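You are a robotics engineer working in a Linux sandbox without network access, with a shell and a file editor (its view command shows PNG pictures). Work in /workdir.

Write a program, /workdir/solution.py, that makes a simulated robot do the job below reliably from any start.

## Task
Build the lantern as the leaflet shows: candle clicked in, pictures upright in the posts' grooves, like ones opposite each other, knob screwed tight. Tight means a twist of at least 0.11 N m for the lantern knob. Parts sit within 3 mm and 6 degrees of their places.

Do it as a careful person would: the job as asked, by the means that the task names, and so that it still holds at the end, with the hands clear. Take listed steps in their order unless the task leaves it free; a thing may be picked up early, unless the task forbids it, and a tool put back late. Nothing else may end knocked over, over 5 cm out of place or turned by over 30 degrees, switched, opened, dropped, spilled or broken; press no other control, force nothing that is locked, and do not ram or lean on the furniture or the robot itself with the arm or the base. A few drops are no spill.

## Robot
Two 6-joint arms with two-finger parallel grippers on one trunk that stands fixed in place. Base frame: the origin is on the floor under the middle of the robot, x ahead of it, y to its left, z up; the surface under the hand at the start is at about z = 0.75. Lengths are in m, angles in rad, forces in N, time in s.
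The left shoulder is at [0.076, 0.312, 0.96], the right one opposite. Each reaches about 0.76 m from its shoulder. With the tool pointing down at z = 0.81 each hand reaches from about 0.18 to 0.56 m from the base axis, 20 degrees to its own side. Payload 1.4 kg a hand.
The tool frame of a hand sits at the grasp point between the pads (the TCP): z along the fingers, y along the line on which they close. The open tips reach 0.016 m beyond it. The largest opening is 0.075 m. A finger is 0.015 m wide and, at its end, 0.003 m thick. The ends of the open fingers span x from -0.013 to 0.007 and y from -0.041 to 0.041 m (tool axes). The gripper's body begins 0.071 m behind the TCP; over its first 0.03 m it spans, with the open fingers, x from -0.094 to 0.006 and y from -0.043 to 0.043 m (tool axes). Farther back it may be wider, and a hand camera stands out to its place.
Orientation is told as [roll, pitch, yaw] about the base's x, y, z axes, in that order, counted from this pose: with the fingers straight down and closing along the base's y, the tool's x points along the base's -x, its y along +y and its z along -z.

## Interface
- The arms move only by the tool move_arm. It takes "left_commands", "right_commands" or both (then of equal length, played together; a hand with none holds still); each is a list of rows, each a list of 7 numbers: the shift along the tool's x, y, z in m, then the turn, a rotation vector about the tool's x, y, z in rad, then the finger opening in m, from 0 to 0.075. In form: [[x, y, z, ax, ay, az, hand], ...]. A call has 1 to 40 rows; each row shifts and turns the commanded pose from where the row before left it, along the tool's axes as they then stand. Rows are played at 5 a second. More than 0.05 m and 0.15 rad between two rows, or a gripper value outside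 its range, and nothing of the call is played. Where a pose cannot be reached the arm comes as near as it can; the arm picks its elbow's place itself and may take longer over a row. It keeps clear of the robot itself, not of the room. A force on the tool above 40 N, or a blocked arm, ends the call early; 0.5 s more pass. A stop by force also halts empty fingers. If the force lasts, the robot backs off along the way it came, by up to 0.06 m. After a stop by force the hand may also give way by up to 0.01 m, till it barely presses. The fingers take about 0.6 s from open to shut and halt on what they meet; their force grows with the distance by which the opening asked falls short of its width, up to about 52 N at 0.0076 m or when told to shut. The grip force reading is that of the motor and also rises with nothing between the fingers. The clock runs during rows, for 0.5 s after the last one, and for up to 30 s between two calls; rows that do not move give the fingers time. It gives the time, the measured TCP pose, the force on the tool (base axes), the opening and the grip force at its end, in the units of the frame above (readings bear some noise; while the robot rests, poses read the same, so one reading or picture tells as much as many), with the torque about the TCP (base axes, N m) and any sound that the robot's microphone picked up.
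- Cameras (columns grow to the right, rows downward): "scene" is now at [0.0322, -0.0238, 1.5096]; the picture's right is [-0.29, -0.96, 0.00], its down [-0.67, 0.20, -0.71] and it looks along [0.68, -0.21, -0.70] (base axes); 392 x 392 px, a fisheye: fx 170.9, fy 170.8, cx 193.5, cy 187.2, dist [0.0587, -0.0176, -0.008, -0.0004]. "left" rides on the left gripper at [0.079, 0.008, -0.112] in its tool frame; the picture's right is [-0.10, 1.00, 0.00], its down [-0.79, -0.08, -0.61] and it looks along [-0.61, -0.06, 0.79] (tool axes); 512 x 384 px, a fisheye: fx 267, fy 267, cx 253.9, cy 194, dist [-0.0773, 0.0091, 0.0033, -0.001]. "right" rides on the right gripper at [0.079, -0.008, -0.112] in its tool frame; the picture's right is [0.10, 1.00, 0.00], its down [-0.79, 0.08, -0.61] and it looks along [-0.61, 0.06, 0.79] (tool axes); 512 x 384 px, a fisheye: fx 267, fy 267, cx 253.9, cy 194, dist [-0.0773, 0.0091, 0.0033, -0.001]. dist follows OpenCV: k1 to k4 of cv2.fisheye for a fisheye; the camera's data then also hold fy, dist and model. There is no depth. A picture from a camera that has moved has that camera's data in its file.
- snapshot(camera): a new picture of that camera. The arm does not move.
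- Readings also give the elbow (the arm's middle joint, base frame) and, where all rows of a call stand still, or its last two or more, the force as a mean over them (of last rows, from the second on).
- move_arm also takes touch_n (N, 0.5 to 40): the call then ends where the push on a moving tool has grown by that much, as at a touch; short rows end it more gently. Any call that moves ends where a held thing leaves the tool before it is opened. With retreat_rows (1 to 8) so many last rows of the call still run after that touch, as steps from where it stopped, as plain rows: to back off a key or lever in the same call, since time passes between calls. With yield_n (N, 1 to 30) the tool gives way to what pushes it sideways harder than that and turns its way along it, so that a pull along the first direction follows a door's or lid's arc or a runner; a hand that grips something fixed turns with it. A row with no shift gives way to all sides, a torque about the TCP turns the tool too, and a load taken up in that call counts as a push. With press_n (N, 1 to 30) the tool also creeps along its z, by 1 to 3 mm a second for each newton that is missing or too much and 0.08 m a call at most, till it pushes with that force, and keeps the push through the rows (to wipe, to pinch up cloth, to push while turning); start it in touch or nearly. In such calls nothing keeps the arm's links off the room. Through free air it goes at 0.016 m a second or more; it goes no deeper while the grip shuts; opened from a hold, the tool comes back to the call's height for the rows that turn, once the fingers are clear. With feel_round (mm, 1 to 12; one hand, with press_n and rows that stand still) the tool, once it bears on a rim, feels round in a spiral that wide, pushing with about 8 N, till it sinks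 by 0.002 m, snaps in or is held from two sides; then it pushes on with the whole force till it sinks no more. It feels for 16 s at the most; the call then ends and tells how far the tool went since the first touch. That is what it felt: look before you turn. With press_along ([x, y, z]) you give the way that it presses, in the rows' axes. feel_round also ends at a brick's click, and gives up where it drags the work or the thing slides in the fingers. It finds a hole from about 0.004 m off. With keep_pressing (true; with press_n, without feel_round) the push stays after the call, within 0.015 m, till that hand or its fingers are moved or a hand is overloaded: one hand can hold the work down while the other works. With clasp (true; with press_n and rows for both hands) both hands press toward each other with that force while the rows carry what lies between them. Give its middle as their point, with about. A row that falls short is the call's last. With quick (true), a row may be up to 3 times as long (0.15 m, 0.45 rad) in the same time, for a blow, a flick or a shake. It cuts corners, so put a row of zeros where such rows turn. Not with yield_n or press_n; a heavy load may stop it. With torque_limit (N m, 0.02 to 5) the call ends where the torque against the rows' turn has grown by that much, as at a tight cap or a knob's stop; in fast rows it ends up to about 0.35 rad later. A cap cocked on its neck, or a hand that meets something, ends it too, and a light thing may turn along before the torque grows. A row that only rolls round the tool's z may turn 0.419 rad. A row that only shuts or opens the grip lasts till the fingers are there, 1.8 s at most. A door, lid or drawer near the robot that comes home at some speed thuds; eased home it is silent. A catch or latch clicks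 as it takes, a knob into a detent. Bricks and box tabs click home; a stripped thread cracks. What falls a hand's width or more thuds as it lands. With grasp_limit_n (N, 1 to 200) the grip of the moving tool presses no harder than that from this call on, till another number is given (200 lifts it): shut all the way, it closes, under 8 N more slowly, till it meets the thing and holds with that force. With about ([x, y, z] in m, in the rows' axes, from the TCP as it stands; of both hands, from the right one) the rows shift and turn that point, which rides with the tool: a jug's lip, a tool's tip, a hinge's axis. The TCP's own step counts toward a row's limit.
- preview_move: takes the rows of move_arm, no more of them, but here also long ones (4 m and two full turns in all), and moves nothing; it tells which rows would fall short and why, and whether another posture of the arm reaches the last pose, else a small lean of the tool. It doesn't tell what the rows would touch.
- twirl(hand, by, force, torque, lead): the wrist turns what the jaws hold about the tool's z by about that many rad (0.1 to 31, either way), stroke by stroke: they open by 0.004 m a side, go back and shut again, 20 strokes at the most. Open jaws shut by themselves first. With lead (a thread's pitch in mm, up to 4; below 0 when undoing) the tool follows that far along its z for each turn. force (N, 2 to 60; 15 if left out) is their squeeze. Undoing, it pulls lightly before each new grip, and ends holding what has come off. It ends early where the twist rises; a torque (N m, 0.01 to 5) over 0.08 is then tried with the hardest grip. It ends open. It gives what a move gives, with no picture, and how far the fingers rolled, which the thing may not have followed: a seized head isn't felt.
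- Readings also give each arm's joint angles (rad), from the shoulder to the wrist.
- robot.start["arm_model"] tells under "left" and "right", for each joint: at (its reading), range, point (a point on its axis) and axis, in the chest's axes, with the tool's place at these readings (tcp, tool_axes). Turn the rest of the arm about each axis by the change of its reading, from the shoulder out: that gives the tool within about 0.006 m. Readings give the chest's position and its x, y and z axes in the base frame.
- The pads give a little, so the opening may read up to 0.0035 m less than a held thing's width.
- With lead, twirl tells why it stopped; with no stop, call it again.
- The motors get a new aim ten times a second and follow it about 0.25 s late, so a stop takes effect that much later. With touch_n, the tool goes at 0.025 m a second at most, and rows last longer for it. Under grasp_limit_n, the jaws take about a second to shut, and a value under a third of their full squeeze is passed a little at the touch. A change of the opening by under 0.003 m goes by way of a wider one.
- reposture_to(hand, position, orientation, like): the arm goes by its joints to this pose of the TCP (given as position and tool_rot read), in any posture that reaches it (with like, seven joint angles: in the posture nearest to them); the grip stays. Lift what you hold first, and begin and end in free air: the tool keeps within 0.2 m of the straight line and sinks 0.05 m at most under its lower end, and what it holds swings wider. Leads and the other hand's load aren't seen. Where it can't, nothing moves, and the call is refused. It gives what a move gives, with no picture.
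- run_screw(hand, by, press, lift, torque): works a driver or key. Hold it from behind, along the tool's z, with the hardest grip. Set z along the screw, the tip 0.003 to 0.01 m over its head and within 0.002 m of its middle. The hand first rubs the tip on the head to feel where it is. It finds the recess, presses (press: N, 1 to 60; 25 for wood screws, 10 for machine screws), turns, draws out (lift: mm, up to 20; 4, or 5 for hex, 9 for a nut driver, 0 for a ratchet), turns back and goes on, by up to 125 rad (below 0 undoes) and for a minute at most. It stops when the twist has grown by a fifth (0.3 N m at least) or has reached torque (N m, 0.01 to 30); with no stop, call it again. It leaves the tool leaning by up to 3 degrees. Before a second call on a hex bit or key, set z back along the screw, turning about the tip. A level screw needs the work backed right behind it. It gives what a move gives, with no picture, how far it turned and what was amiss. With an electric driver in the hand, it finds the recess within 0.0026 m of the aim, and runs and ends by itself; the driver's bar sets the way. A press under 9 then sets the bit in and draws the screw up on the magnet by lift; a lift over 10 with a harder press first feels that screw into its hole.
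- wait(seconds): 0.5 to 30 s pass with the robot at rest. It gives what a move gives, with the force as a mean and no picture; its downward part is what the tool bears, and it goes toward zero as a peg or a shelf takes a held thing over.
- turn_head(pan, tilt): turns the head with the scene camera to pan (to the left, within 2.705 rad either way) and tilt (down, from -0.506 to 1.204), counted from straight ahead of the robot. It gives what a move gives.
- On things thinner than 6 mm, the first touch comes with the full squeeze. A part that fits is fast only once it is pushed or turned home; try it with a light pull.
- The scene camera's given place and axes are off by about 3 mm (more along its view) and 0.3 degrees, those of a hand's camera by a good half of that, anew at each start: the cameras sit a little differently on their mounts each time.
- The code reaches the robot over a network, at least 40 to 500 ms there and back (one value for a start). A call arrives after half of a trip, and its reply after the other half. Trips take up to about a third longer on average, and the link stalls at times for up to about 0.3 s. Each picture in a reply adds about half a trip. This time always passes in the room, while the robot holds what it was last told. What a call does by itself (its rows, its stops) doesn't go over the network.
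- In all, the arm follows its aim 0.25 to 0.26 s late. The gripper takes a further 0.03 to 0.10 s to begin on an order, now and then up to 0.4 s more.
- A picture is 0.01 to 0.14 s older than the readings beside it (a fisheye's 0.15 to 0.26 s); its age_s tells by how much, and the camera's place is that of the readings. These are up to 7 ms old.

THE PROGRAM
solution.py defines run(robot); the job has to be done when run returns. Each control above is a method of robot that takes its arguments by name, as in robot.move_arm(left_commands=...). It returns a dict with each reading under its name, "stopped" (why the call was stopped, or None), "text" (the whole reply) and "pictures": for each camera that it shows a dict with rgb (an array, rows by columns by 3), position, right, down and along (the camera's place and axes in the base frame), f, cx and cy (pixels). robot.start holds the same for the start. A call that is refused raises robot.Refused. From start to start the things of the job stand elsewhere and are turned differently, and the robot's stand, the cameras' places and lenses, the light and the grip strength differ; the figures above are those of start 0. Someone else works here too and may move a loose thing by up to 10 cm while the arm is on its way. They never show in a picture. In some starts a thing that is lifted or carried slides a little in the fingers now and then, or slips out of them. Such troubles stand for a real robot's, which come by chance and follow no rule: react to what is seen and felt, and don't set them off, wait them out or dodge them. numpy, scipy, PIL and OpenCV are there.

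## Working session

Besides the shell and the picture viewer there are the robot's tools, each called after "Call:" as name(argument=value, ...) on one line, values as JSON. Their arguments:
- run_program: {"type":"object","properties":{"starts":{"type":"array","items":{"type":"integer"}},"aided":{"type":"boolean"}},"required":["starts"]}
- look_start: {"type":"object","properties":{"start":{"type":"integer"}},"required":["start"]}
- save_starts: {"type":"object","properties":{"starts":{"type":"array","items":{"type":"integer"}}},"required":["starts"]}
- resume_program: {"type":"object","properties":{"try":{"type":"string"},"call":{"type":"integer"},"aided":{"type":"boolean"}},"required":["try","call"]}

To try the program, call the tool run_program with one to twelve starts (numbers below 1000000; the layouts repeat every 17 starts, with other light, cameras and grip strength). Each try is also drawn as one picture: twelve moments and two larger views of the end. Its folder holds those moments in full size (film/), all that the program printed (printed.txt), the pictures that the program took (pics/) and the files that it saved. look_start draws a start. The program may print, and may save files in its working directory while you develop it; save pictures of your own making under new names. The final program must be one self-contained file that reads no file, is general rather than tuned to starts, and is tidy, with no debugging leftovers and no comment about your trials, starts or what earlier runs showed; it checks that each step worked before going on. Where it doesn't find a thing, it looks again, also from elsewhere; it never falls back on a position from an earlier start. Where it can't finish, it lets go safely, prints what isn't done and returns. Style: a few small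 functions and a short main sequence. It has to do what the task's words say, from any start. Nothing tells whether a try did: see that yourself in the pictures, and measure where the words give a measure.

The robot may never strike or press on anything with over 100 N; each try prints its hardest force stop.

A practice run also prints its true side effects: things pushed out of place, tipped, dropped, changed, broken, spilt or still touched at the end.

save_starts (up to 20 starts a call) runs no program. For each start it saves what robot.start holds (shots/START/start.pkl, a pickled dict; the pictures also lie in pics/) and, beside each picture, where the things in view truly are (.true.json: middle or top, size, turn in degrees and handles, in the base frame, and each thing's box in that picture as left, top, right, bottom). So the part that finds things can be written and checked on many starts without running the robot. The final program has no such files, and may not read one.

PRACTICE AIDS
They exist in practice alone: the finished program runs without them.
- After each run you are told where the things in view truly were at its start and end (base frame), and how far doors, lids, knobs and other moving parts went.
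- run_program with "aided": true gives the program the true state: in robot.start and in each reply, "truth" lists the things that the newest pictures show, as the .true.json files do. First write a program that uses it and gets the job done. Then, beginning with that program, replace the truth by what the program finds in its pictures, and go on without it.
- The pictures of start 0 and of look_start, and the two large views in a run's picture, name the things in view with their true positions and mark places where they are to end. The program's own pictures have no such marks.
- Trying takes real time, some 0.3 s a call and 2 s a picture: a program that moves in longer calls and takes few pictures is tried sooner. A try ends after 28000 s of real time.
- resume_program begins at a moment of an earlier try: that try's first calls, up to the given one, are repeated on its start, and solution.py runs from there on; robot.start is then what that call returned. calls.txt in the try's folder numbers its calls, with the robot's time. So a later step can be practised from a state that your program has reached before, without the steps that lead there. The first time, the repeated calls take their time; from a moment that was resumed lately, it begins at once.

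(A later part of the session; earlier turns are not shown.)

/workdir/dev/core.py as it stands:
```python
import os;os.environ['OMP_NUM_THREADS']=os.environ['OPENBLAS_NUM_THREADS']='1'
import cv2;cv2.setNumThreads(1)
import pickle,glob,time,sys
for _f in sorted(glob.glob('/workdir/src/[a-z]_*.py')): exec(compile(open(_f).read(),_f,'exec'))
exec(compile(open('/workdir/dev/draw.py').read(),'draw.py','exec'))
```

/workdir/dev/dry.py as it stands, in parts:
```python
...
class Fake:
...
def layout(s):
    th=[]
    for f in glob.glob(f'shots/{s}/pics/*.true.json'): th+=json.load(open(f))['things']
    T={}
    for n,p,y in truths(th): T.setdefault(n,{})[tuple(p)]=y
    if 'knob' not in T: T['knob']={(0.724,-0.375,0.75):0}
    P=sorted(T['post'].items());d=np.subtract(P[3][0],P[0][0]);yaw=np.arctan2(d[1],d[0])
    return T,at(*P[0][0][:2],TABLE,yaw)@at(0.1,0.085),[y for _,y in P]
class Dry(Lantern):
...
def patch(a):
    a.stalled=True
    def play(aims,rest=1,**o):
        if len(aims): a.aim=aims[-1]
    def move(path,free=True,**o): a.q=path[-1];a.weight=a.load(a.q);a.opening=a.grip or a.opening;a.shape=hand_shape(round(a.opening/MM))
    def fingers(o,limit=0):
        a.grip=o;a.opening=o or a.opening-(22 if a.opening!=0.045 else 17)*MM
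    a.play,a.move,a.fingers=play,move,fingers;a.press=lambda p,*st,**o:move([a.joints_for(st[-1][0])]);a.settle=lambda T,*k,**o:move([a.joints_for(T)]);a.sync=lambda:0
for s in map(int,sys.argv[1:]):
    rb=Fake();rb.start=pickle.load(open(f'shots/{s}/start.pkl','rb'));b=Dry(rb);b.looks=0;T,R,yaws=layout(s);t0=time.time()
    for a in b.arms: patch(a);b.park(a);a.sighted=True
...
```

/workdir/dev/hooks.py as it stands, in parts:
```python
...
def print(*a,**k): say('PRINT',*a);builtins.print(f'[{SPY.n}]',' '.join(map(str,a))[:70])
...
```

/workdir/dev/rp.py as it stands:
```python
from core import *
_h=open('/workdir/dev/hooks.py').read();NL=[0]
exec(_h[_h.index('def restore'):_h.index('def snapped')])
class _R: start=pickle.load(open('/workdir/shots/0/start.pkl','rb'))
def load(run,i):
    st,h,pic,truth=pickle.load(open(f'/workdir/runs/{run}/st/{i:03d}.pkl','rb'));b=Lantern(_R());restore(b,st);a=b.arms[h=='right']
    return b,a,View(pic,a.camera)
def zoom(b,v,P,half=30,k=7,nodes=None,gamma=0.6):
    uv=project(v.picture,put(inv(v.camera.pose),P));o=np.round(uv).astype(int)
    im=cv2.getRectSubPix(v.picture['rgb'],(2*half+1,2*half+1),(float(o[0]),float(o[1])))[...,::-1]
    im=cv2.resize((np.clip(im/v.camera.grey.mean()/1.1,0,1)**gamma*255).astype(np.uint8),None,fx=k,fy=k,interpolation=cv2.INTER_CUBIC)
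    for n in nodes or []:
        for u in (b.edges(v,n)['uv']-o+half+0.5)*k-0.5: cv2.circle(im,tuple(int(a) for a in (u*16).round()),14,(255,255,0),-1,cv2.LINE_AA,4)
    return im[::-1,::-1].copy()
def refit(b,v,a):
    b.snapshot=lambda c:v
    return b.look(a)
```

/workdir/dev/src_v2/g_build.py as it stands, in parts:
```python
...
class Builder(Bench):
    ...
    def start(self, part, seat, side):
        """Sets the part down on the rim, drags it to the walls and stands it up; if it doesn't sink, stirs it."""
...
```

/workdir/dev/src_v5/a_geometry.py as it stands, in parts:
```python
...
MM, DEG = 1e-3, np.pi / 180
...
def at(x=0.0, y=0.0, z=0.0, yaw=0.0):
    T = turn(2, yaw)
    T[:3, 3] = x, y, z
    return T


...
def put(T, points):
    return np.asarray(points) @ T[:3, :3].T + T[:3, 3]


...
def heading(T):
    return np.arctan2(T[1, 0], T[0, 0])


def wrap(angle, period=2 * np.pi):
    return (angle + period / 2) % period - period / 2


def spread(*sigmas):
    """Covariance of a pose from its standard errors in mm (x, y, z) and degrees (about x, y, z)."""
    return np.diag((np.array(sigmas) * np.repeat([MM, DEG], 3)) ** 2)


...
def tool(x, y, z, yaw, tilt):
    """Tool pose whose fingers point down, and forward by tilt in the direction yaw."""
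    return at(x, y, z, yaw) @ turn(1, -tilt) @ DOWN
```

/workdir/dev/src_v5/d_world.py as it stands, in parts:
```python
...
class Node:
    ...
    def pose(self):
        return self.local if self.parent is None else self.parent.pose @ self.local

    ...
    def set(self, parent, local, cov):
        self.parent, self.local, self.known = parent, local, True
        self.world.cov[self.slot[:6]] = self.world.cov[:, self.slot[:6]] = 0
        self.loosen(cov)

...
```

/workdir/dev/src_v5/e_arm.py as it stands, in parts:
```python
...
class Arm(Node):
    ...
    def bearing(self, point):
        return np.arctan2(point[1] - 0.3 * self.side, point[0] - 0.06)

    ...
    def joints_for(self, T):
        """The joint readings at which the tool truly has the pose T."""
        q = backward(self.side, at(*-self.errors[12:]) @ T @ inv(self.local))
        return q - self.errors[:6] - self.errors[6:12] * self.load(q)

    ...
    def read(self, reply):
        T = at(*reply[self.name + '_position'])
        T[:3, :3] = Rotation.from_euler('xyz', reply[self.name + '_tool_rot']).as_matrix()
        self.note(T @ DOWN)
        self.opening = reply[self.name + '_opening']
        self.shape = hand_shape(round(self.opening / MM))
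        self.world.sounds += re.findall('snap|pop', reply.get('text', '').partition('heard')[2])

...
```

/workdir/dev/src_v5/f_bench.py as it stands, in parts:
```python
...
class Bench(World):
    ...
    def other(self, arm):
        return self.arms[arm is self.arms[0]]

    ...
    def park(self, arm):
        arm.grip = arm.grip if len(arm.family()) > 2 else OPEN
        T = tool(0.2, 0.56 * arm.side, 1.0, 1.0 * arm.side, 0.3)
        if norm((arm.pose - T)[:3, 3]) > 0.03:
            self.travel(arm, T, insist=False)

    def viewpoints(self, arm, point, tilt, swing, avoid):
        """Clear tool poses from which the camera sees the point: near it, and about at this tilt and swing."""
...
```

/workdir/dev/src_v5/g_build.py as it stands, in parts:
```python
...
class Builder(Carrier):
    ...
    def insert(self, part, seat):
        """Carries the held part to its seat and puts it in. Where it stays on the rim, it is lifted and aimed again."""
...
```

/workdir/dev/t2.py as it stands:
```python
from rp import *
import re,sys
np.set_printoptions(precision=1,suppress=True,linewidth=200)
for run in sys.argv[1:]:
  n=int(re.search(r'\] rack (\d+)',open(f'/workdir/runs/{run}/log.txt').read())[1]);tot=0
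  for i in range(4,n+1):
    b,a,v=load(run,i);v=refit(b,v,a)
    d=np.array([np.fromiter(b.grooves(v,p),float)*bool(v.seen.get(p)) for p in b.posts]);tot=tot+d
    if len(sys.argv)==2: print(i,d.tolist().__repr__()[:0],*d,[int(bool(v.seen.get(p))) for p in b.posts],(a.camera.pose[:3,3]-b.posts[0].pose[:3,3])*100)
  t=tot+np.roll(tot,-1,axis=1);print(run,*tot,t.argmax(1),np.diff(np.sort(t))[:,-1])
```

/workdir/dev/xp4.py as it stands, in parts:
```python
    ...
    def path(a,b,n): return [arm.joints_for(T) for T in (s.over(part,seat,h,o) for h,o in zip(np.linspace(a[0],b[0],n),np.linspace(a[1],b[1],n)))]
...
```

```bash
cd /workdir; cat src/d_world.py src/c_view.py; ls runs | tail -30
```

```text
# ---------------------------------------------------------------- the filter

class Node:
    """A thing with a pose in its parent's axes. Its entries in the filter are small changes of that pose."""
    size = 6

    def __init__(self, world, name, parent=None):
        self.world, self.name, self.parent = world, name, parent
        self.local, self.rest = np.eye(4), UPRIGHT
        self.shape, self.errors = SHAPES.get(name), np.zeros(self.size - 6)
        self.known = self.sighted = False
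        self.slot = np.arange(self.size) + len(world.cov)
        world.cov = np.pad(world.cov, (0, self.size))
        world.nodes.append(self)

    @property
    def pose(self):
        return self.local if self.parent is None else self.parent.pose @ self.local

    def rates(self):
        """How the pose moves, in the base frame, with each entry of the filter."""
        J = np.zeros((6, len(self.world.cov))) if self.parent is None else self.parent.rates()
        J[:, self.slot[:6]] += adjoint(self.pose)
        return J

    def set(self, parent, local, cov):
        self.parent, self.local, self.known = parent, local, True
        self.world.cov[self.slot[:6]] = self.world.cov[:, self.slot[:6]] = 0
        self.loosen(cov)

    def stand(self, foot, rest, cov):
        """Takes the thing to rest on the table: foot is a level pose there, rest the thing's pose in its axes."""
        A, self.rest = adjoint(inv(rest)), rest
        self.set(None, at(*foot[:2, 3], TABLE + 2 * MM, heading(foot)) @ rest, A @ cov @ A.T)

    @property
    def foot(self):
        return self.pose @ inv(self.rest)

    def loosen(self, cov):
        self.world.cov[np.ix_(self.slot[:6], self.slot[:6])] += cov

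    def family(self):
        return [self] + [m for n in self.world.nodes if n.parent is self and n.known for m in n.family()]


class World:
    def __init__(self):
        self.nodes, self.cov, self.trial, self.sounds, self.edge = [], np.zeros((0, 0)), [], [], 0.0

    def things(self):
        return [n for n in self.nodes if n.shape and n.known and (n.parent is None or n.parent.known)]

    def state(self):
        return [(n.local, n.errors) for n in self.nodes]

    def move_to(self, state, change):
        for n, (local, errors) in zip(self.nodes, state):
            n.local, n.errors = local @ twist(change[n.slot[:6]]), errors + change[n.slot[6:]]

    def edges(self, view, node):
        """The node's edge points that show in the view, and how their pixels move with the filter's entries."""
        shape, camera = node.shape, view.camera
        T = inv(camera.pose) @ node.pose
        sight = inv(T)[:3, 3] - shape.points
        front1, front2 = (sight * shape.face1).sum(1) > 0, (sight * shape.face2).sum(1) > 0
        shows = (shape.kind == SHARP) & ((front1 != front2) | (front1 & shape.crease))
        i = np.flatnonzero(shows & usable(view.picture, project(view.picture, put(T, shape.points))))
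        i = i[~hidden(camera.pose, put(node.pose, shape.points[i]), self.things())]
        points = shape.points[i]
        uv = project(view.picture, put(T, points))
        slopes = np.stack([project(view.picture, put(T, points + 1e-5 * e)) - uv for e in np.eye(3)], -1) / 1e-5
        normal = unit(np.einsum('nij,nj->ni', slopes, shape.along[i]))[:, ::-1] * [1, -1]
        outward = np.einsum('ni,nij,nj->n', normal, slopes, shape.face1[i] + shape.face2[i])
        rates = np.concatenate([slopes, np.cross(points[:, None], slopes)], -1)
        return dict(uv=uv, normal=normal * np.where(outward < 0, -1, 1)[:, None], share=np.full(len(i), 1 / max(1, shows.sum())),
                    colour=shape.colour[i], outline=(front1 != front2)[i], height=points[:, 2],
                    rates=rates @ adjoint(inv(node.pose)) @ (node.rates() - camera.rates()))

    def tone(self, view, node):
        """From 0 to 1: do those faces of the node that show have their colours?"""
        shape, skin, T = node.shape, node.shape.skin(view.camera.parent), inv(view.camera.pose) @ node.pose
        front = (unit(inv(T)[:3, 3] - shape.points) * shape.face1).sum(1) > 0.2
        i = np.flatnonzero(skin & front & usable(view.picture, project(view.picture, put(T, shape.points))))
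        i = i[~hidden(view.camera.pose, put(node.pose, shape.points[i]), self.things())]
        uv, colours = project(view.picture, put(T, shape.points[i])), shape.colour[i]
        if not node.sighted and set(colours) != set(shape.colour[skin]):
            return 0.0
        tones = [lookup(view.likeness[c], uv[colours == c]).mean() for c in np.unique(colours)]
        return np.sqrt(min(0.2, (max if node.sighted else min)(tones, default=1)) / 0.2)

    def fit(self, view, nodes, needed=np.inf, share=0.15):
        """Fits the nodes to the view and tells how well they match, or None if less than share of them
        shows. A match of at least needed goes into the filter."""
        def all_edges():
            parts = [self.edges(view, node) for node in nodes]
            return {key: np.concatenate([p[key] for p in parts]) for key in parts[0]}

        state, edges = self.state(), all_edges()
        self.trial = state
        if edges['share'].sum() < share * len(nodes):
            return None
        change, score = view.search(edges, self.cov), 0
        for reach in (3, 2, 2, None):
            self.move_to(state, change)
            edges = all_edges()
            if edges['share'].sum() < share * len(nodes):
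                break
            if reach is None:
                tones = [1 if n.parent and n.parent.name in SIDE else self.tone(view, n) for n in nodes]
                score = view.match(edges, edges['uv'][None], 1).mean() * np.mean(tones)
                if nodes[0].name in ROUND and not nodes[0].sighted and view.camera.parent:
                    score *= min(1, np.mean(np.abs(view.offsets(edges, 3)[0]) < 0.8) / 0.65)
                break
            offsets, plain = view.offsets(edges, reach)
            weights = plain ** 2 / (1 + (4 * offsets / reach) ** 2)
            weights *= 4 / (1 + weights.sum() / 40)
            A = np.einsum('ni,nij->nj', edges['normal'], edges['rates'])
            cov = self.cov @ inv(np.eye(len(self.cov)) + (A.T * weights) @ A @ self.cov)
            change = cov @ (A.T * weights) @ (offsets + A @ change)
        self.trial = self.state()
        if score >= needed:
            self.cov = (cov + cov.T) / 2
        else:
            self.move_to(state, 0 * change)
        return score

    def follow(self, view, node, cov):
        """Allows for a move of about cov, if the node matches the view clearly better after one."""
        before, still = self.cov.copy(), self.fit(view, [node])
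        if still is not None:
            node.loosen(cov)
            needed = max(still + 0.07, SEEN[node.name])
            if (self.fit(view, [node], needed) or 0) < needed:
                self.cov = before

    def spots(self, view, node, rest, count):
        """Places on the table where the view shows patches of the node's colours, in their sizes."""
        others = [t for t in self.things() if t not in node.family() and t.name != 'rack']
        skin, merit = node.shape.skin(view.camera.parent) & (node.shape.colour != hues('wax')), 1
        for colour in np.unique(node.shape.colour[skin]):
            points = put(rest, node.shape.points[node.shape.colour == colour])
            grid = table_grid(TABLE + 2 * MM + np.median(put(rest, node.shape.points[skin & (node.shape.colour == colour)])[:, 2]))
            uv = project(view.picture, put(inv(view.camera.pose), grid))
            taken = hidden(view.camera.pose, grid.reshape(-1, 3), others, 5 * MM).reshape(uv.shape[:2])
            likeness = lookup(view.likeness[colour], uv) * (usable(view.picture, uv) & ~taken & (grid[..., 0] > self.edge))
            radius = np.ptp(points[:, 0]) / 2 / (5 * MM)
            span = np.arange(-int(1.5 * radius + 6), int(1.5 * radius + 6) + 1)
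            out = np.hypot(span[:, None], span)
            patch, ring = out < radius, np.abs(out - max(5, 1.5 * radius + 2)) < 1.5
            around = cv2.dilate(likeness, np.uint8(ring)) if radius < 4 else cv2.filter2D(likeness, -1, ring / ring.sum())
            merit = merit * (cv2.filter2D(likeness, -1, patch / patch.sum()) + 0.01) * (1 - around)
        peaks = merit == ndimage.maximum_filter(merit, 9)
        return grid[peaks][np.argsort(-merit[peaks])[:count], :2]


def gap(bodies, obstacles, least=0.03):
    """The least distance between the bodies and the obstacles (shapes with poses), up to least."""
    for (shape, T), (other, U) in itertools.product(bodies, obstacles):
        V = inv(U) @ T
        if other.distance(put(V, shape.middle[None]))[0] < shape.radius + least:
            least = min(least, other.distance(put(V, shape.points[::3])).min(), shape.distance(put(inv(V), other.points[::3])).min())
    return least


def hidden(camera, points, things, margin=-0.2 * MM):
    """Which points the things hide from a camera at this pose."""
    lost, eye = np.zeros(len(points), bool), camera[:3, 3]
    rays, ranges = unit(points - eye), norm(points - eye, axis=1)
    for thing in (t for t in things if t.name != 'robot'):
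        T, radius = thing.pose, thing.shape.radius + margin
        middle = put(T, thing.shape.middle) - eye
        depth = rays @ middle
        near = ~lost & (middle @ middle - depth ** 2 < radius ** 2) & (depth - radius < ranges)
        if near.any():
            T = inv(T)
            lost[near] = thing.shape.hides(put(T, eye), put(T, points[near]), 1.8 * MM if thing.name in SIDE else margin)
    return lost


# ---------------------------------------------------------------- pictures

def lookup(image, uv):
    flat = uv.reshape(len(uv), -1, 2).astype(np.float32)
    values = cv2.remap(image, flat, None, cv2.INTER_LINEAR, borderMode=cv2.BORDER_REPLICATE)
    return values.reshape(uv.shape[:-1] + image.shape[2:])


def picture_pose(picture):
    U, _, V = np.linalg.svd(np.c_[picture['right'], picture['down'], picture['along']])
    T = at(*picture['position'])
    T[:3, :3] = U @ V
    return T


def project(picture, points):
    """Pixels of points given in the axes of a fisheye camera."""
    radius = np.maximum(np.hypot(points[..., 0], points[..., 1]), 1e-9)
    angle = np.minimum(np.arctan2(radius, points[..., 2]), 1.5)
    bent = angle * np.polyval(np.r_[picture['dist'][::-1], 1], angle ** 2)
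    return points[..., :2] * (bent / radius)[..., None] * [picture['f'], picture['fy']] + [picture['cx'], picture['cy']]


def usable(picture, uv):
    """Which pixels show the room, rather than the lens's rim or the gripper's own body."""
    height, width = picture['rgb'].shape[:2]
    u, v = np.moveaxis(uv, -1, 0)
    inside = (u > 3) & (u < width - 4) & (v > 3) & (v < height - 4) & (np.hypot(u - picture['cx'], v - picture['cy']) < 260)
    return inside & ((width == height) | (v < 260) | (u < 90) | (u > 425))


def table_grid(z=TABLE, step=5 * MM):
    return np.stack(np.meshgrid(np.arange(0.15, 0.8, step), np.arange(-0.7, 0.6, step), [z], indexing='ij'), -1)[:, :, 0]


def table_colour(picture):
    """The colour in which this camera shows the grey table."""
    uv = project(picture, put(inv(picture_pose(picture)), table_grid()[30:100].reshape(-1, 3)))
    colours = lookup(cv2.blur(picture['rgb'].astype(np.float32), (3, 3)), uv[usable(picture, uv)]) + 1
    colours = colours[colours[:, 1] > 0.6 * np.median(colours[:, 1])]
    tints, tint = np.log(colours / colours[:, 1:2]), np.array([0.07, 0, -0.1])
    for width in (0.15, 0.1, 0.06, 0.06):
        alike = np.abs(tints - tint).max(1) < width
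        tint = np.median(tints[alike], axis=0)
    return np.median(colours[alike], axis=0).astype(np.float32)


class View:
    """A picture made ready for matching: its logarithm and how like each colour its pixels are."""

    def __init__(self, picture, camera):
        self.picture, self.camera, self.blurred = picture, camera, {}
        self.image = cv2.GaussianBlur(picture['rgb'].astype(np.float32), (0, 0), 0.6) / camera.grey
        self.log = np.log(self.image + 0.04)
        red, green, blue = np.moveaxis(self.log, -1, 0)
        tone = np.dstack([red - green, blue - green, green])
        self.likeness = np.float32([np.exp(-0.25 * (((tone - mean) / sd) ** 2).sum(2)) for mean, sd in COLOURS.values()])

    def match(self, edges, uv, blur):
        """Per edge point at the pixels uv: is there an edge, with the thing's colour on its inner side?"""
        if blur not in self.blurred:
            stack = self.likeness.reshape(-1, self.log.shape[1])
            self.blurred[blur] = [cv2.GaussianBlur(m, (0, 0), 0.6 * blur) for m in (self.log, stack)]
        log, likeness = self.blurred[blur]
        outer, inner = uv + blur * edges['normal'], uv - blur * edges['normal']
        step = norm(lookup(log, outer) - lookup(log, inner), axis=-1)
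        page = np.outer(edges['colour'], [0, len(log)])
        contrast = lookup(likeness, inner + page) - lookup(likeness, outer + page)
        return step / (step + 0.2) + contrast * edges['outline']

    def search(self, edges, cov):
        """The change of state, among those that cov allows, that lays the edges best on the picture."""
        edges = {key: value[::1 + len(value) // 200] for key, value in edges.items()}
        values, vectors = np.linalg.eigh(cov)
        root = vectors * np.sqrt(values.clip(0))
        motion = (edges['rates'] @ root).reshape(-1, len(cov))
        _, sizes, modes = np.linalg.svd(motion / np.sqrt(len(edges['uv'])), full_matrices=False)
        sizes, modes = sizes[:12], modes[:12]
        tries = np.r_[np.zeros((1, len(sizes))), 1.3 * RNG.normal(size=(1200 if sizes[0] > 3 else 200, len(sizes)))]
        for blur in [b for b in (8, 5, 3, 2) if b < sizes[0] / 2] + [1.4, 1, 1]:
            uv = edges['uv'] + (tries @ modes @ motion.T).reshape(len(tries), -1, 2)
            score = self.match(edges, uv, blur).mean(1) - 0.004 * (tries ** 2).sum(1)
            best = tries[np.argsort(-score)[:20]]
            jitter = RNG.normal(size=(280, len(sizes))) / np.hypot(2, 2 * sizes / blur)
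            tries = np.r_[best, np.repeat(best, 14, axis=0) + jitter]
        return root @ modes.T @ best[0]

    def offsets(self, edges, reach):
        """How far along its normal each edge point is from an edge in the picture, and how plain that is."""
        steps, normal = np.arange(-reach - 1, reach + 1.1, 0.5), edges['normal'][:, None]
        line = edges['uv'][:, None] + steps[:, None] * normal
        profile = np.mean([lookup(self.image, line + k * normal[..., ::-1] * [1, -1]) for k in (-1, 0, 1)], axis=0)
        slope = norm(profile[:, 2:] - profile[:, :-2], axis=2)
        before, here, after = slope[:, :-2], slope[:, 1:-1], slope[:, 2:]
        plain = here / (here + 0.15 * profile[:, 2:-2].mean(2) + 0.025) * ((here > before) & (here >= after))
        pick = np.arange(len(line)), (plain * np.exp(-(steps[2:-2] / reach) ** 2)).argmax(1)
        fraction = 0.25 * (before - after) / np.minimum(before - 2 * here + after, -1e-6)
        return (steps[2:-2] + fraction.clip(-0.5, 0.5))[pick], plain[pick]
026_start23
026_start24
026_start25
026_start26
026_start27
026_start28
027_start29
027_start30
027_start31
027_start32
027_start33
027_start34
027_start35
027_start36
027_start37
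027_start38
027_start39
027_start41
028_start40
028_start42
028_start43
028_start44
028_start45
028_start47
028_start49
028_start50
028_start51
028_start52
028_start55
028_start58
```

```bash
cd /workdir; for r in 028_start40 028_start42 028_start45 028_start52 028_start50; do echo == $r; grep -E "stroke|THREAD|LADDER" runs/$r/log.txt | cut -c1-170 | tail -22 | head -22; done | cut -c1-150 | grep -v LADDER | head -90
```

```text
== 028_start40
[888 1936s] stroke False (-0.07, 0.05) h 4.1 yaw 90 -20 [(0.359, -0.059, 0.973, -18.0, 0), (0.359, -0.059, 0.917, -91.0, 0)]
[894 1958s] stroke False (-0.03, 0.06) h 3.5 yaw 90 -20 [(0.359, -0.058, 0.973, -167.0, 0), (0.359, -0.058, 0.917, -91.0, 0)]
[900 1980s] stroke False (-0.06, 0.09) h 3.0 yaw 90 -20 [(0.359, -0.058, 0.973, 44.0, 0), (0.359, -0.058, 0.917, -91.0, 0)]
[907 2004s] stroke False (-0.04, 0.07) h 2.6 yaw 90 -20 [(0.358, -0.058, 0.972, -106.0, 0), (0.358, -0.058, 0.917, -91.0, 0)]
[913 2026s] stroke False (-0.01, 0.07) h 2.2 yaw 90 -20 [(0.358, -0.059, 0.972, 105.0, 0), (0.358, -0.059, 0.917, -91.0, 0)]
[920 2054s] stroke False (0.0, 0.04) h 1.9 yaw 90 -20 [(0.358, -0.058, 0.971, -45.0, 0), (0.358, -0.058, 0.917, -91.0, 0)]
[927 2084s] stroke False (-0.01, 0.05) h 1.5 yaw 90 -21 [(0.358, -0.058, 0.971, 166.0, 0), (0.358, -0.058, 0.917, -91.0, 0)]
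[934 2113s] stroke False (-0.03, 0.07) h 1.2 yaw 90 -20 [(0.358, -0.058, 0.971, 16.0, 0), (0.358, -0.058, 0.918, -91.0, 0)]
[941 2146s] stroke False (-0.05, 0.34) h 0.9 yaw 90 -18 [(0.358, -0.058, 0.97, -134.0, 0), (0.358, -0.058, 0.917, -91.0, 0)]
[949 2166s] stroke True (-0.01, -0.01) h 0.5 yaw 89 124 [(0.358, -0.058, 0.97, 119.0, 0), (0.358, -0.058, 0.917, -92.0, 0)]
[958 2183s] stroke True (0.04, 0.0) h 0.7 yaw 89 124 [(0.358, -0.058, 0.97, 119.0, 0), (0.358, -0.058, 0.917, -92.0, 0)]
[968 2200s] stroke True (0.0, 0.05) h 0 yaw 89 127 [(0.358, -0.058, 0.97, 118.0, 0), (0.358, -0.058, 0.917, -92.0, 0)]
[976 2215s] stroke True (0.01, 0.02) h 0 yaw 89 124 [(0.358, -0.058, 0.97, 117.0, 0), (0.358, -0.058, 0.917, -92.0, 0)]
[984 2230s] stroke True (-0.05, -0.02) h 0 yaw 89 122 [(0.358, -0.058, 0.97, 113.0, 0), (0.358, -0.058, 0.917, -92.0, 0)]
[991 2251s] stroke False (-0.01, 0.86) h 0 yaw 89 85 [(0.358, -0.058, 0.97, 106.0, 0), (0.358, -0.058, 0.917, -92.0, 0)]
[997 2271s] stroke False (0.01, 0.85) h 0 yaw 87 85 [(0.358, -0.058, 0.97, 82.0, 0), (0.358, -0.058, 0.917, -94.0, 0)]
== 028_start42
[850 1458s] stroke False 0 h 7.5 yaw 10 -17 [(0.412, 0.013, 0.98, -168.0, 1), (0.411, 0.013, 0.921, -81.0, 1)]
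[852 1461s] THREAD [ 0.   0.   7.5 -0.   0.  -0. ] [(0.412, 0.013, 0.98, -168.0, 1), (0.411, 0.013, 0.921, -81.0, 1)]
[857 1478s] stroke False (-0.05, 0.04) h 6.0 yaw 10 -17 [(0.411, 0.013, 0.976, -167.0, 0), (0.411, 0.013, 0.917, -80.0, 0)]
[863 1495s] stroke False (-0.04, 0.06) h 5.9 yaw 10 -18 [(0.411, 0.012, 0.975, 65.0, 0), (0.411, 0.012, 0.917, -80.0, 0)]
[871 1517s] stroke False (-0.02, 0.03) h 5.5 yaw 10 -18 [(0.411, 0.012, 0.975, -64.0, 0), (0.411, 0.012, 0.917, -80.0, 0)]
[879 1539s] stroke False (-0.06, 0.03) h 5.0 yaw 10 -27 [(0.411, 0.012, 0.975, 167.0, 0), (0.411, 0.012, 0.917, -81.0, 0)]
[885 1559s] stroke False (-0.03, 0.04) h 4.9 yaw 10 -27 [(0.411, 0.012, 0.974, 29.0, 0), (0.411, 0.012, 0.917, -81.0, 0)]
[893 1581s] stroke False (0.01, 0.03) h 4.6 yaw 10 -27 [(0.411, 0.012, 0.974, -110.0, 0), (0.411, 0.012, 0.917, -81.0, 0)]
[901 1604s] stroke False (-0.06, 0.06) h 4.3 yaw 10 -27 [(0.411, 0.012, 0.973, 112.0, 0), (0.411, 0.012, 0.917, -80.0, 0)]
[909 1627s] stroke False (-0.07, 0.05) h 4.0 yaw 10 -28 [(0.411, 0.012, 0.973, -27.0, 0), (0.411, 0.012, 0.917, -81.0, 0)]
[916 1647s] stroke False (-0.01, 0.05) h 3.5 yaw 10 -27 [(0.411, 0.012, 0.973, -166.0, 0), (0.411, 0.012, 0.917, -81.0, 0)]
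[923 1667s] stroke False (-0.01, 0.06) h 3.1 yaw 10 -18 [(0.411, 0.012, 0.972, 56.0, 0), (0.411, 0.012, 0.917, -81.0, 0)]
[931 1691s] stroke False (-0.01, 0.07) h 3.1 yaw 10 -27 [(0.411, 0.012, 0.972, -63.0, 0), (0.411, 0.012, 0.917, -80.0, 0)]
[939 1715s] stroke False (-0.02, 0.04) h 2.7 yaw 10 -27 [(0.411, 0.012, 0.972, 159.0, 0), (0.411, 0.012, 0.917, -80.0, 0)]
[947 1736s] stroke False (-0.01, 0.1) h 2.4 yaw 9 -18 [(0.411, 0.012, 0.971, 20.0, 0), (0.411, 0.012, 0.917, -81.0, 0)]
[955 1758s] stroke False (-0.01, 0.12) h 2.1 yaw 9 -18 [(0.411, 0.012, 0.971, -99.0, 0), (0.411, 0.012, 0.917, -81.0, 0)]
[964 1789s] stroke False (-0.02, 0.05) h 1.8 yaw 9 -18 [(0.411, 0.012, 0.97, 142.0, 0), (0.411, 0.012, 0.917, -81.0, 0)]
[972 1815s] stroke True (0.01, 0.02) h 1.5 yaw 9 11 [(0.411, 0.012, 0.97, 24.0, 0), (0.411, 0.012, 0.917, -81.0, 0)]
[981 1839s] stroke True (-0.05, -0.04) h 1.4 yaw 8 37 [(0.411, 0.012, 0.97, -65.0, 0), (0.411, 0.012, 0.917, -81.0, 0)]
== 028_start45
[665 1216s] stroke False 0 h 7.5 yaw 88 -24 [(0.367, 0.009, 0.978, -36.0, 0), (0.366, 0.009, 0.92, -2.0, 0)]
[667 1219s] THREAD [ 0.   0.   7.5  0.   0.  -0. ] [(0.367, 0.009, 0.978, -36.0, 0), (0.366, 0.009, 0.92, -2.0, 0)]
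[672 1239s] stroke False (0.07, 0.06) h 6.2 yaw 89 -24 [(0.367, 0.01, 0.976, -35.0, 0), (0.367, 0.01, 0.917, -2.0, 0)]
[679 1262s] stroke False (0.04, 0.06) h 5.7 yaw 90 -24 [(0.367, 0.01, 0.975, 176.0, 0), (0.367, 0.01, 0.917, -2.0, 0)]
[687 1286s] stroke False (0.02, 0.07) h 5.5 yaw 90 -24 [(0.367, 0.01, 0.975, 27.0, 0), (0.367, 0.01, 0.918, -1.0, 0)]
[694 1307s] stroke False (0.03, 0.02) h 5.1 yaw 90 -24 [(0.367, 0.01, 0.974, -122.0, 0), (0.367, 0.01, 0.917, -1.0, 0)]
[702 1331s] stroke False (0.04, 0.09) h 4.5 yaw 90 -24 [(0.366, 0.01, 0.974, 88.0, 0), (0.366, 0.01, 0.917, -1.0, 0)]
[709 1352s] stroke False (0.02, 0.07) h 4.0 yaw 90 -24 [(0.367, 0.01, 0.973, -61.0, 0), (0.367, 0.01, 0.918, -1.0, 0)]
[715 1372s] stroke False (0.06, 0.06) h 3.6 yaw 90 -24 [(0.366, 0.01, 0.973, 149.0, 0), (0.366, 0.01, 0.917, -1.0, 0)]
[722 1394s] stroke False (0.03, 0.04) h 3.3 yaw 90 -24 [(0.366, 0.01, 0.973, 0.0, 0), (0.366, 0.01, 0.917, -1.0, 0)]
[729 1416s] stroke False (0.03, 0.05) h 2.9 yaw 90 -24 [(0.366, 0.01, 0.972, -149.0, 0), (0.366, 0.01, 0.917, -1.0, 0)]
[736 1437s] stroke False (0.03, 0.06) h 2.6 yaw 90 -24 [(0.366, 0.01, 0.972, 61.0, 0), (0.366, 0.01, 0.917, -1.0, 0)]
[744 1461s] stroke False (0.02, 0.07) h 2.4 yaw 90 -24 [(0.366, 0.01, 0.971, -88.0, 0), (0.366, 0.01, 0.917, -1.0, 0)]
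[753 1491s] stroke False (0.04, 0.08) h 1.8 yaw 90 -24 [(0.366, 0.01, 0.971, 123.0, 0), (0.366, 0.01, 0.917, -2.0, 0)]
[761 1520s] stroke False (0.03, 0.08) h 1.3 yaw 90 -24 [(0.366, 0.01, 0.971, -26.0, 0), (0.366, 0.01, 0.917, -1.0, 0)]
[770 1556s] stroke False (0.03, 0.36) h 0.9 yaw 90 -22 [(0.365, 0.009, 0.97, -176.0, 0), (0.365, 0.009, 0.917, -1.0, 0)]
[778 1574s] stroke True (0.0, -0.04) h 0.7 yaw 86 128 [(0.364, 0.008, 0.97, 68.0, 0), (0.364, 0.008, 0.917, -6.0, 0)]
[787 1589s] stroke True (0.03, 0.07) h 1.4 yaw 86 128 [(0.364, 0.008, 0.97, 68.0, 0), (0.364, 0.008, 0.917, -6.0, 0)]
== 028_start52
[646 1071s] THREAD [ 0.   0.   7.5 -0.   0.  -0. ] [(0.317, 0.034, 0.982, -57.0, 1), (0.316, 0.033, 0.924, -92.0, 1)]
[651 1090s] stroke False (0.03, 0.03) h 6.8 yaw 90 -7 [(0.317, 0.033, 0.976, -56.0, 0), (0.317, 0.033, 0.918, -91.0, 0)]
[658 1110s] stroke False (0.05, 0.09) h 6.1 yaw 90 -7 [(0.317, 0.033, 0.975, 154.0, 0), (0.317, 0.033, 0.917, -91.0, 0)]
[664 1130s] stroke False (0.06, 0.06) h 5.6 yaw 90 -7 [(0.316, 0.033, 0.975, 5.0, 0), (0.316, 0.033, 0.917, -91.0, 0)]
[670 1150s] stroke False (-0.01, 0.05) h 5.2 yaw 90 -7 [(0.316, 0.033, 0.974, -144.0, 0), (0.316, 0.033, 0.917, -91.0, 0)]
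[677 1171s] stroke False (-0.02, 0.09) h 4.8 yaw 90 -7 [(0.316, 0.033, 0.974, 67.0, 0), (0.316, 0.033, 0.917, -91.0, 0)]
[683 1192s] stroke False (0.02, 0.1) h 4.8 yaw 90 -7 [(0.316, 0.033, 0.973, -82.0, 0), (0.316, 0.033, 0.917, -91.0, 0)]
[689 1213s] stroke False (0.05, 0.07) h 4.3 yaw 90 -7 [(0.316, 0.033, 0.973, 129.0, 0), (0.316, 0.033, 0.917, -91.0, 0)]
[696 1234s] stroke False (0.02, 0.09) h 3.9 yaw 90 -7 [(0.316, 0.033, 0.973, -20.0, 0), (0.316, 0.033, 0.917, -91.0, 0)]
[702 1254s] stroke False (0.02, 0.04) h 3.5 yaw 90 -7 [(0.316, 0.033, 0.972, -169.0, 0), (0.316, 0.033, 0.917, -91.0, 0)]
[709 1277s] stroke False (0.01, 0.06) h 2.7 yaw 90 -7 [(0.316, 0.033, 0.972, 42.0, 0), (0.316, 0.033, 0.917, -91.0, 0)]
[716 1299s] stroke False (0.0, 0.06) h 2.3 yaw 90 -7 [(0.316, 0.033, 0.971, -107.0, 0), (0.316, 0.033, 0.917, -91.0, 0)]
[724 1327s] stroke False (0.02, 0.08) h 1.8 yaw 89 -7 [(0.316, 0.033, 0.971, 104.0, 0), (0.316, 0.033, 0.917, -91.0, 0)]
[732 1354s] stroke False (0.01, 0.13) h 1.7 yaw 90 -7 [(0.316, 0.033, 0.971, -45.0, 0), (0.316, 0.033, 0.917, -91.0, 0)]
[741 1372s] stroke True (0.0, -0.07) h 0.9 yaw 90 137 [(0.316, 0.033, 0.97, 166.0, 0), (0.316, 0.033, 0.918, -91.0, 0)]
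[750 1402s] stroke False (0.0, 0.36) h 1.0 yaw 90 -6 [(0.316, 0.033, 0.97, 161.0, 0), (0.316, 0.033, 0.917, -91.0, 0)]
[759 1419s] stroke True (0.0, -0.05) h 0.9 yaw 89 139 [(0.316, 0.033, 0.97, 64.0, 0), (0.316, 0.033, 0.917, -92.0, 0)]
[767 1446s] stroke False (-0.03, 0.29) h 0.6 yaw 87 -6 [(0.316, 0.033, 0.97, 64.0, 0), (0.316, 0.033, 0.917, -92.0, 0)]
[775 1480s] stroke False (-0.04, 0.25) h 0.7 yaw 88 -6 [(0.316, 0.033, 0.97, 59.0, 0), (0.316, 0.033, 0.917, -92.0, 0)]
[784 1518s] stroke False (0.03, 0.32) h 0.9 yaw 88 -6 [(0.316, 0.033, 0.97, 55.0, 0), (0.316, 0.033, 0.917, -93.0, 0)]
[792 1533s] stroke True (0.01, -0.07) h 0.8 yaw 87 139 [(0.315, 0.032, 0.97, 50.0, 0), (0.315, 0.032, 0.917, -93.0, 0)]
[800 1544s] stroke True (-0.02, -0.03) h 0.7 yaw 84 140 [(0.315, 0.032, 0.97, 50.0, 0), (0.315, 0.032, 0.917, -93.0, 0)]
== 028_start50
[770 1394s] stroke False 0 h 7.5 yaw 82 -17 [(0.312, -0.074, 0.978, 27.0, 1), (0.311, -0.075, 0.92, -11.0, 1)]
[772 1396s] THREAD [-0.  -0.   7.5  0.  -0.   0. ] [(0.312, -0.074, 0.978, 27.0, 1), (0.311, -0.075, 0.92, -11.0, 1)]
[777 1416s] stroke False (0.05, 0.02) h 6.3 yaw 82 -17 [(0.313, -0.071, 0.976, 27.0, 0), (0.313, -0.071, 0.917, -10.0, 0)]
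[783 1435s] stroke False (-0.01, 0.02) h 5.9 yaw 82 -18 [(0.313, -0.072, 0.975, -122.0, 0), (0.313, -0.072, 0.917, -10.0, 0)]
[789 1455s] stroke False (0.04, 0.07) h 5.5 yaw 82 -18 [(0.313, -0.072, 0.975, 88.0, 0), (0.313, -0.072, 0.917, -10.0, 0)]
[795 1474s] stroke False (0.03, 0.02) h 5.2 yaw 82 -18 [(0.313, -0.072, 0.974, -61.0, 0), (0.313, -0.072, 0.917, -10.0, 0)]
[801 1494s] stroke False (0.02, 0.04) h 4.9 yaw 82 -18 [(0.313, -0.072, 0.974, 149.0, 0), (0.313, -0.072, 0.917, -10.0, 0)]
[807 1514s] stroke False (0.04, 0.08) h 4.4 yaw 82 -18 [(0.313, -0.072, 0.973, 0.0, 0), (0.313, -0.072, 0.917, -10.0, 0)]
[813 1533s] stroke False (0.06, 0.07) h 3.8 yaw 82 -18 [(0.313, -0.072, 0.973, -149.0, 0), (0.313, -0.072, 0.917, -10.0, 0)]
[820 1554s] stroke False (0.0, 0.04) h 3.4 yaw 82 -18 [(0.313, -0.072, 0.973, 61.0, 0), (0.313, -0.072, 0.917, -10.0, 0)]
```

```bash
cd /workdir; python3 dev/t2.py 028_start49; grep -E "PRINT|rack" runs/028_start49/log.txt | head; python3 - <<'E'
import sys;sys.path.insert(0,'dev')
from rp import *
b,a,v=load('028_start49',5);print(b.rack.pose[:3,3],heading(b.rack.pose)/DEG,b.edge,[p.pose[:3,3] for p in b.posts])
E
```

```text
4  [ 0.  -4.4 -0.   0. ] [0.  0.  7.8 0. ] [ 0.  -0.  -3.4  0. ] [ 0. -0.  3.  0.] [1, 1, 1, 1] [-1.9  3.2 25.1]
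5  [0. 0. 0. 0.] [-0.   3.6  0.   0. ] [ 0.   7.9 -0.   0. ] [ 0.  -4.1  8.   0. ] [0, 1, 1, 1] [ 6.2  7.5 22.6]
6  [-0.  -4.9  0.   0. ] [-0.  8.  0.  0.] [ 0.  8. -0.  0.] [ 0.  -5.8  0.   0. ] [1, 1, 1, 1] [ 6.9 17.6 18.4]
7  [ 0.  -4.2 -0.   0. ] [0. 0. 8. 0.] [ 0.  -0.  -3.6  0. ] [ 0. -0.  3.  0.] [1, 1, 1, 1] [-2.   3.4 25.1]
8  [-0.  -0.8  0.   0. ] [0. 8. 8. 0.] [ 0.   0.  -4.4  0. ] [ 0. -0.  8.  0.] [1, 1, 1, 1] [ 1.1  4.8 24. ]
9  [0. 0. 0. 0.] [0. 0. 0. 0.] [ 0.   7.6 -4.7  0. ] [ 0. -0.  8.  0.] [0, 1, 1, 1] [ 4.2  5.6 22.8]
10  [-0. -4.  0.  0.] [ 0.  8. -0.  0.] [ 0.   6.8 -0.   0. ] [ 0.  -5.5  0.   0. ] [1, 1, 1, 1] [ 3.8 17.3 18. ]
028_start49 [  0.  -18.3   0.    0. ] [ 0.  27.6 23.8  0. ] [  0.   30.2 -16.3   0. ] [  0.  -15.5  30.    0. ] [2 1 0 2] [ 0.  23.8 16.3 15.5]
[8 18s] spot rack True [0.392, 0.119, 0.752] True
[14 42s] locate rack True
[40 90s] rack 10 [-179, 91, 1, -179] ['blos', 'fish', 'fish', 'blos']
[706 1201s] PRINT end, real 1909 cpu 158
[0.3921 0.1228 0.7511] 0.07876805570969364 0.18500000000000003 [array([0.2916, 0.0365, 0.7594]), array([0.3441, 0.0369, 0.7599]), array([0.3962, 0.0372, 0.7597]), array([0.4489, 0.0373, 0.7593])]
```

```bash
cd /workdir; cat > dev/w1.py <<'E'
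import sys
src=open('/workdir/dev/dry.py').read().split('for s in map(int')[0];exec(src)
for s in range(17):
    rb=Fake();rb.start=pickle.load(open(f'shots/{s}/start.pkl','rb'));b=Dry(rb);b.looks=0;T,R,yaws=layout(s)
    for a in b.arms: patch(a);b.park(a);a.sighted=True
    Z=spread(0,0,0,0,0,0);b.rack.set(None,R,Z);b.edge=R[0,3]-0.21;b.leaflet.set(None,at(*R[:3,3]),Z)
    for i,(post,panel) in enumerate(zip(b.posts,b.panels)):
        post.set(b.rack,at(0.052*i-0.1,-0.085,0.008,0),Z);panel.set(b.rack,at(0.052*i-0.102,0.04,0.006,np.pi/2),Z)
    for p in(b.base,b.frame,b.large,b.small,b.knob,b.candle):
        (q,y),=list(T[p.name].items())[:1];p.set(None,at(*q,y*DEG),Z)
    a=b.arms[0];out=[]
    for i in (0,3):
      for d in (-140,0,-160):
        P=put(b.posts[i].pose,[0,0,0.065]);V=next(b.viewpoints(a,P,10*DEG,d*DEG-a.bearing(P),()),None)
        if V is None: out.append('none');continue
        c=put(inv(b.posts[i].pose),(V@a.camera.local)[:3,3])-[0,0,0.065];out.append(f'{np.arctan2(c[1],c[0])/DEG:.0f}/{np.arctan2(c[2],norm(c[:2]))/DEG:.0f}/{norm(c)*100:.0f}')
    print(s,R[:2,3].round(2),*out)
E
python3 dev/w1.py
```

```text
0 [0.55 0.22] 65/73/19 169/49/19 65/73/19 114/49/25 162/43/19 114/49/25
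1 [0.41 0.23] 57/73/19 176/59/19 57/73/19 65/83/19 172/49/19 65/83/19
2 [0.44 0.08] 41/69/19 178/59/19 41/69/19 99/49/25 175/49/19 99/49/25
3 [0.49 0.12] 51/73/19 170/49/19 51/73/19 104/49/25 165/39/19 104/49/25
4 [0.41 0.24] 49/73/19 167/59/19 49/73/19 -104/87/19 166/49/19 -104/87/19
5 [0.39 0.07] 34/69/19 171/59/19 34/69/19 66/29/19 171/49/19 95/49/25
6 [0.51 0.13] 55/73/19 174/49/19 55/73/19 107/49/25 168/39/19 107/49/25
7 [0.44 0.17] 51/73/19 169/59/19 51/73/19 105/49/25 166/49/19 105/49/25
8 [0.54 0.22] 68/73/19 172/49/19 68/73/19 116/49/25 165/43/19 116/49/25
9 [0.5  0.22] 61/73/19 180/59/19 61/73/19 112/49/25 173/49/19 112/49/25
10 [0.51 0.24] 62/73/19 -179/59/19 62/73/19 113/49/25 174/49/19 113/49/25
11 [0.51 0.23] 65/73/19 -177/59/19 65/73/19 115/49/25 176/49/19 115/49/25
12 [0.44 0.13] 42/69/19 179/59/19 42/69/19 100/49/25 176/49/19 100/49/25
13 [0.45 0.17] 50/73/19 169/59/19 50/73/19 105/49/25 166/49/19 105/49/25
14 [0.44 0.12] 41/69/19 178/59/19 41/69/19 100/49/25 176/49/19 100/49/25
15 [0.4  0.12] 36/69/19 173/59/19 36/69/19 53/39/19 173/49/19 53/39/19
16 [0.42 0.14] 38/69/19 175/59/19 38/69/19 70/29/19 174/49/19 98/49/25
```

```bash
cd /workdir; cat > dev/w2.py <<'E'
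from rp import *
b,a,v=load('028_start49',5)
for dx in (0,-0.02):
  b.rack.local=at(dx)@b.rack.local
  for a in b.arms:
    a.sighted=True;o=b.other(a);q=o.q;o.q=o.joints_for(tool(0.2,0.56*o.side,1.0,1.0*o.side,0.3))
    for tilt in (10,30):
      out=[]
      for d in (-140,0,20,-20):
        P=put(b.posts[0].pose,[0,0,0.065]);V=next(b.viewpoints(a,P,tilt*DEG,wrap(d*a.side*DEG-a.bearing(P)),()),None)
        if V is None: out.append('none');continue
        c=(V@a.camera.local)[:3,3]-P;out.append(f'{np.arctan2(c[1],c[0])/DEG:.0f}/{np.arctan2(c[2],norm(c[:2]))/DEG:.0f}/{norm(c)*100:.0f}')
      print(dx,a.name,tilt,*out)
    o.q=q
E
python3 dev/w2.py
```

```text
0 left 10 36/69/19 172/59/19 -173/59/19 157/59/19
0 left 30 40/63/19 174/39/19 -171/39/19 159/39/19
0 right 10 -29/69/19 179/59/19 164/59/19 -151/49/19
0 right 30 -48/53/19 -167/39/19 163/39/19 -152/39/19
-0.02 left 10 33/69/19 170/59/19 -160/59/19 155/59/19
-0.02 left 30 37/63/19 171/39/19 -174/39/19 156/39/19
-0.02 right 10 -42/69/19 -178/59/19 167/59/19 -149/49/19
-0.02 right 30 -46/53/19 -180/39/19 165/39/19 -150/39/19
```

```bash
cd /workdir; cat > dev/w2.py <<'E'
from rp import *
np.set_printoptions(precision=3,suppress=True,linewidth=200)
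b,a,v=load('028_start49',7)
for P in (put(b.rack.pose,[-0.1,-0.06,0.07]),put(b.posts[0].pose,[0,0,0.065]),put(b.rack.pose,[-0.1,-0.085,0.07]),put(b.rack.pose,[-0.1,-0.075,0.07])):
  for d in (0,-20):
    for V in itertools.islice(b.viewpoints(a,P,10*DEG,d*DEG-a.bearing(P),()),2):
        c=(V@a.camera.local)[:3,3]-put(b.posts[0].pose,[0,0,0.065]);print(P,d,f'{np.arctan2(c[1],c[0])/DEG:.0f}/{np.arctan2(c[2],norm(c[:2]))/DEG:.0f}/{norm(c)*100:.0f}',V[:3,3],a.joints_for(V))
print(a.q,a.pose[:3,3])
E
python3 dev/w2.py
```

```text
[0.292 0.063 0.821] 0 121/78/19 [0.346 0.041 0.897] [0.714 0.606 1.36  1.122 1.589 0.432]
[0.292 0.063 0.821] 0 152/46/22 [0.262 0.07  0.908] [0.912 0.034 2.08  0.69  1.794 0.6  ]
[0.292 0.063 0.821] -20 121/78/19 [0.346 0.041 0.897] [0.714 0.606 1.36  1.122 1.589 0.432]
[0.292 0.063 0.821] -20 152/46/22 [0.262 0.07  0.908] [0.912 0.034 2.08  0.69  1.794 0.6  ]
[0.292 0.036 0.825] 0 172/59/19 [0.292 0.034 0.89 ] [0.854 0.344 1.766 0.855 1.712 0.772]
[0.292 0.036 0.825] 0 173/49/19 [0.28  0.035 0.889] [0.942 0.22  1.94  0.698 1.855 0.837]
[0.292 0.036 0.825] -20 157/59/19 [0.291 0.034 0.89 ] [0.863 0.344 1.766 0.827 1.678 0.52 ]
[0.292 0.036 0.825] -20 158/49/19 [0.281 0.038 0.889] [0.927 0.188 1.985 0.622 1.783 0.562]
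[0.292 0.038 0.821] 0 172/58/19 [0.292 0.036 0.886] [0.849 0.345 1.779 0.84  1.712 0.772]
[0.292 0.038 0.821] 0 173/48/19 [0.281 0.037 0.885] [0.937 0.222 1.953 0.683 1.855 0.837]
[0.292 0.038 0.821] -20 157/58/19 [0.292 0.036 0.886] [0.858 0.345 1.78  0.812 1.678 0.52 ]
[0.292 0.038 0.821] -20 158/48/19 [0.281 0.04  0.885] [0.923 0.19  1.998 0.607 1.783 0.562]
[0.292 0.048 0.821] 0 164/72/19 [0.335 0.04  0.905] [0.76  0.421 1.591 0.942 1.703 0.701]
[0.292 0.048 0.821] 0 169/62/19 [0.32  0.04  0.912] [0.844 0.265 1.789 0.784 1.837 0.762]
[0.292 0.048 0.821] -20 154/62/19 [0.317 0.033 0.912] [0.853 0.255 1.806 0.723 1.768 0.514]
[0.292 0.048 0.821] -20 156/52/19 [0.301 0.038 0.915] [0.929 0.088 2.03  0.529 1.885 0.55 ]
[0.714 0.603 1.357 1.122 1.59  0.434] [0.346 0.04  0.899]
```

```bash
cd /workdir; grep -E "STOP|PRINT|TAKE|watch" runs/028_start44/log.txt | cut -c1-330 | tail -22; grep -l "other arm" runs/*/log.txt
```

```text
[609 1152s] watch 0.343
[643 1205s] TAKE large roof [0.565, -0.197, 0.755]
[655 1224s] watch 0.319
[684 1273s] TAKE small roof [0.577, -0.347, 0.755]
[700 1300s] watch 0.285
[721 1337s] TAKE knob [0.386, 0.663, 0.752]
[733 1358s] watch 0.314
[734 1367s]    STOP move_arm None left hand out of reach, approached as far as the arm can: row 36 (row 36: the arm would meet the other arm; short by 0.013 m and 0.0 rad) 
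[735 1368s] PRINT the left arm was stopped: out of reach
[738 1370s] watch 0.31
[742 1377s]    STOP move_arm None left hand out of reach, approached as far as the arm can: row 1 (row 1: the arm would meet the other arm; short by 0.009 m and 0.0 rad) 
[743 1378s] PRINT the left arm was stopped: out of reach
[746 1381s] watch 0.309
[747 1382s]    STOP move_arm None left hand out of reach, approached as far as the arm can: row 1 (row 1: the arm would meet the other arm; short by 0.007 m and 0.017 rad) 
[748 1383s] PRINT the left arm was stopped: out of reach
[751 1386s] watch 0.31
[752 1388s]    STOP move_arm None left hand out of reach, approached as far as the arm can: row 1 (row 1: the arm would meet the other arm; short by 0.01 m and 0.017 rad) 
[753 1388s] PRINT the left arm was stopped: out of reach
[756 1391s] watch 0.309
[757 1393s]    STOP move_arm None left hand out of reach, approached as far as the arm can: row 1 (row 1: the arm would meet the other arm; short by 0.012 m and 0.017 rad) 
[758 1394s] PRINT the left arm was stopped: out of reach
[758 1394s] PRINT end, real 2040 cpu 156
runs/015_start1/log.txt
runs/018_start1/log.txt
runs/028_start44/log.txt
```

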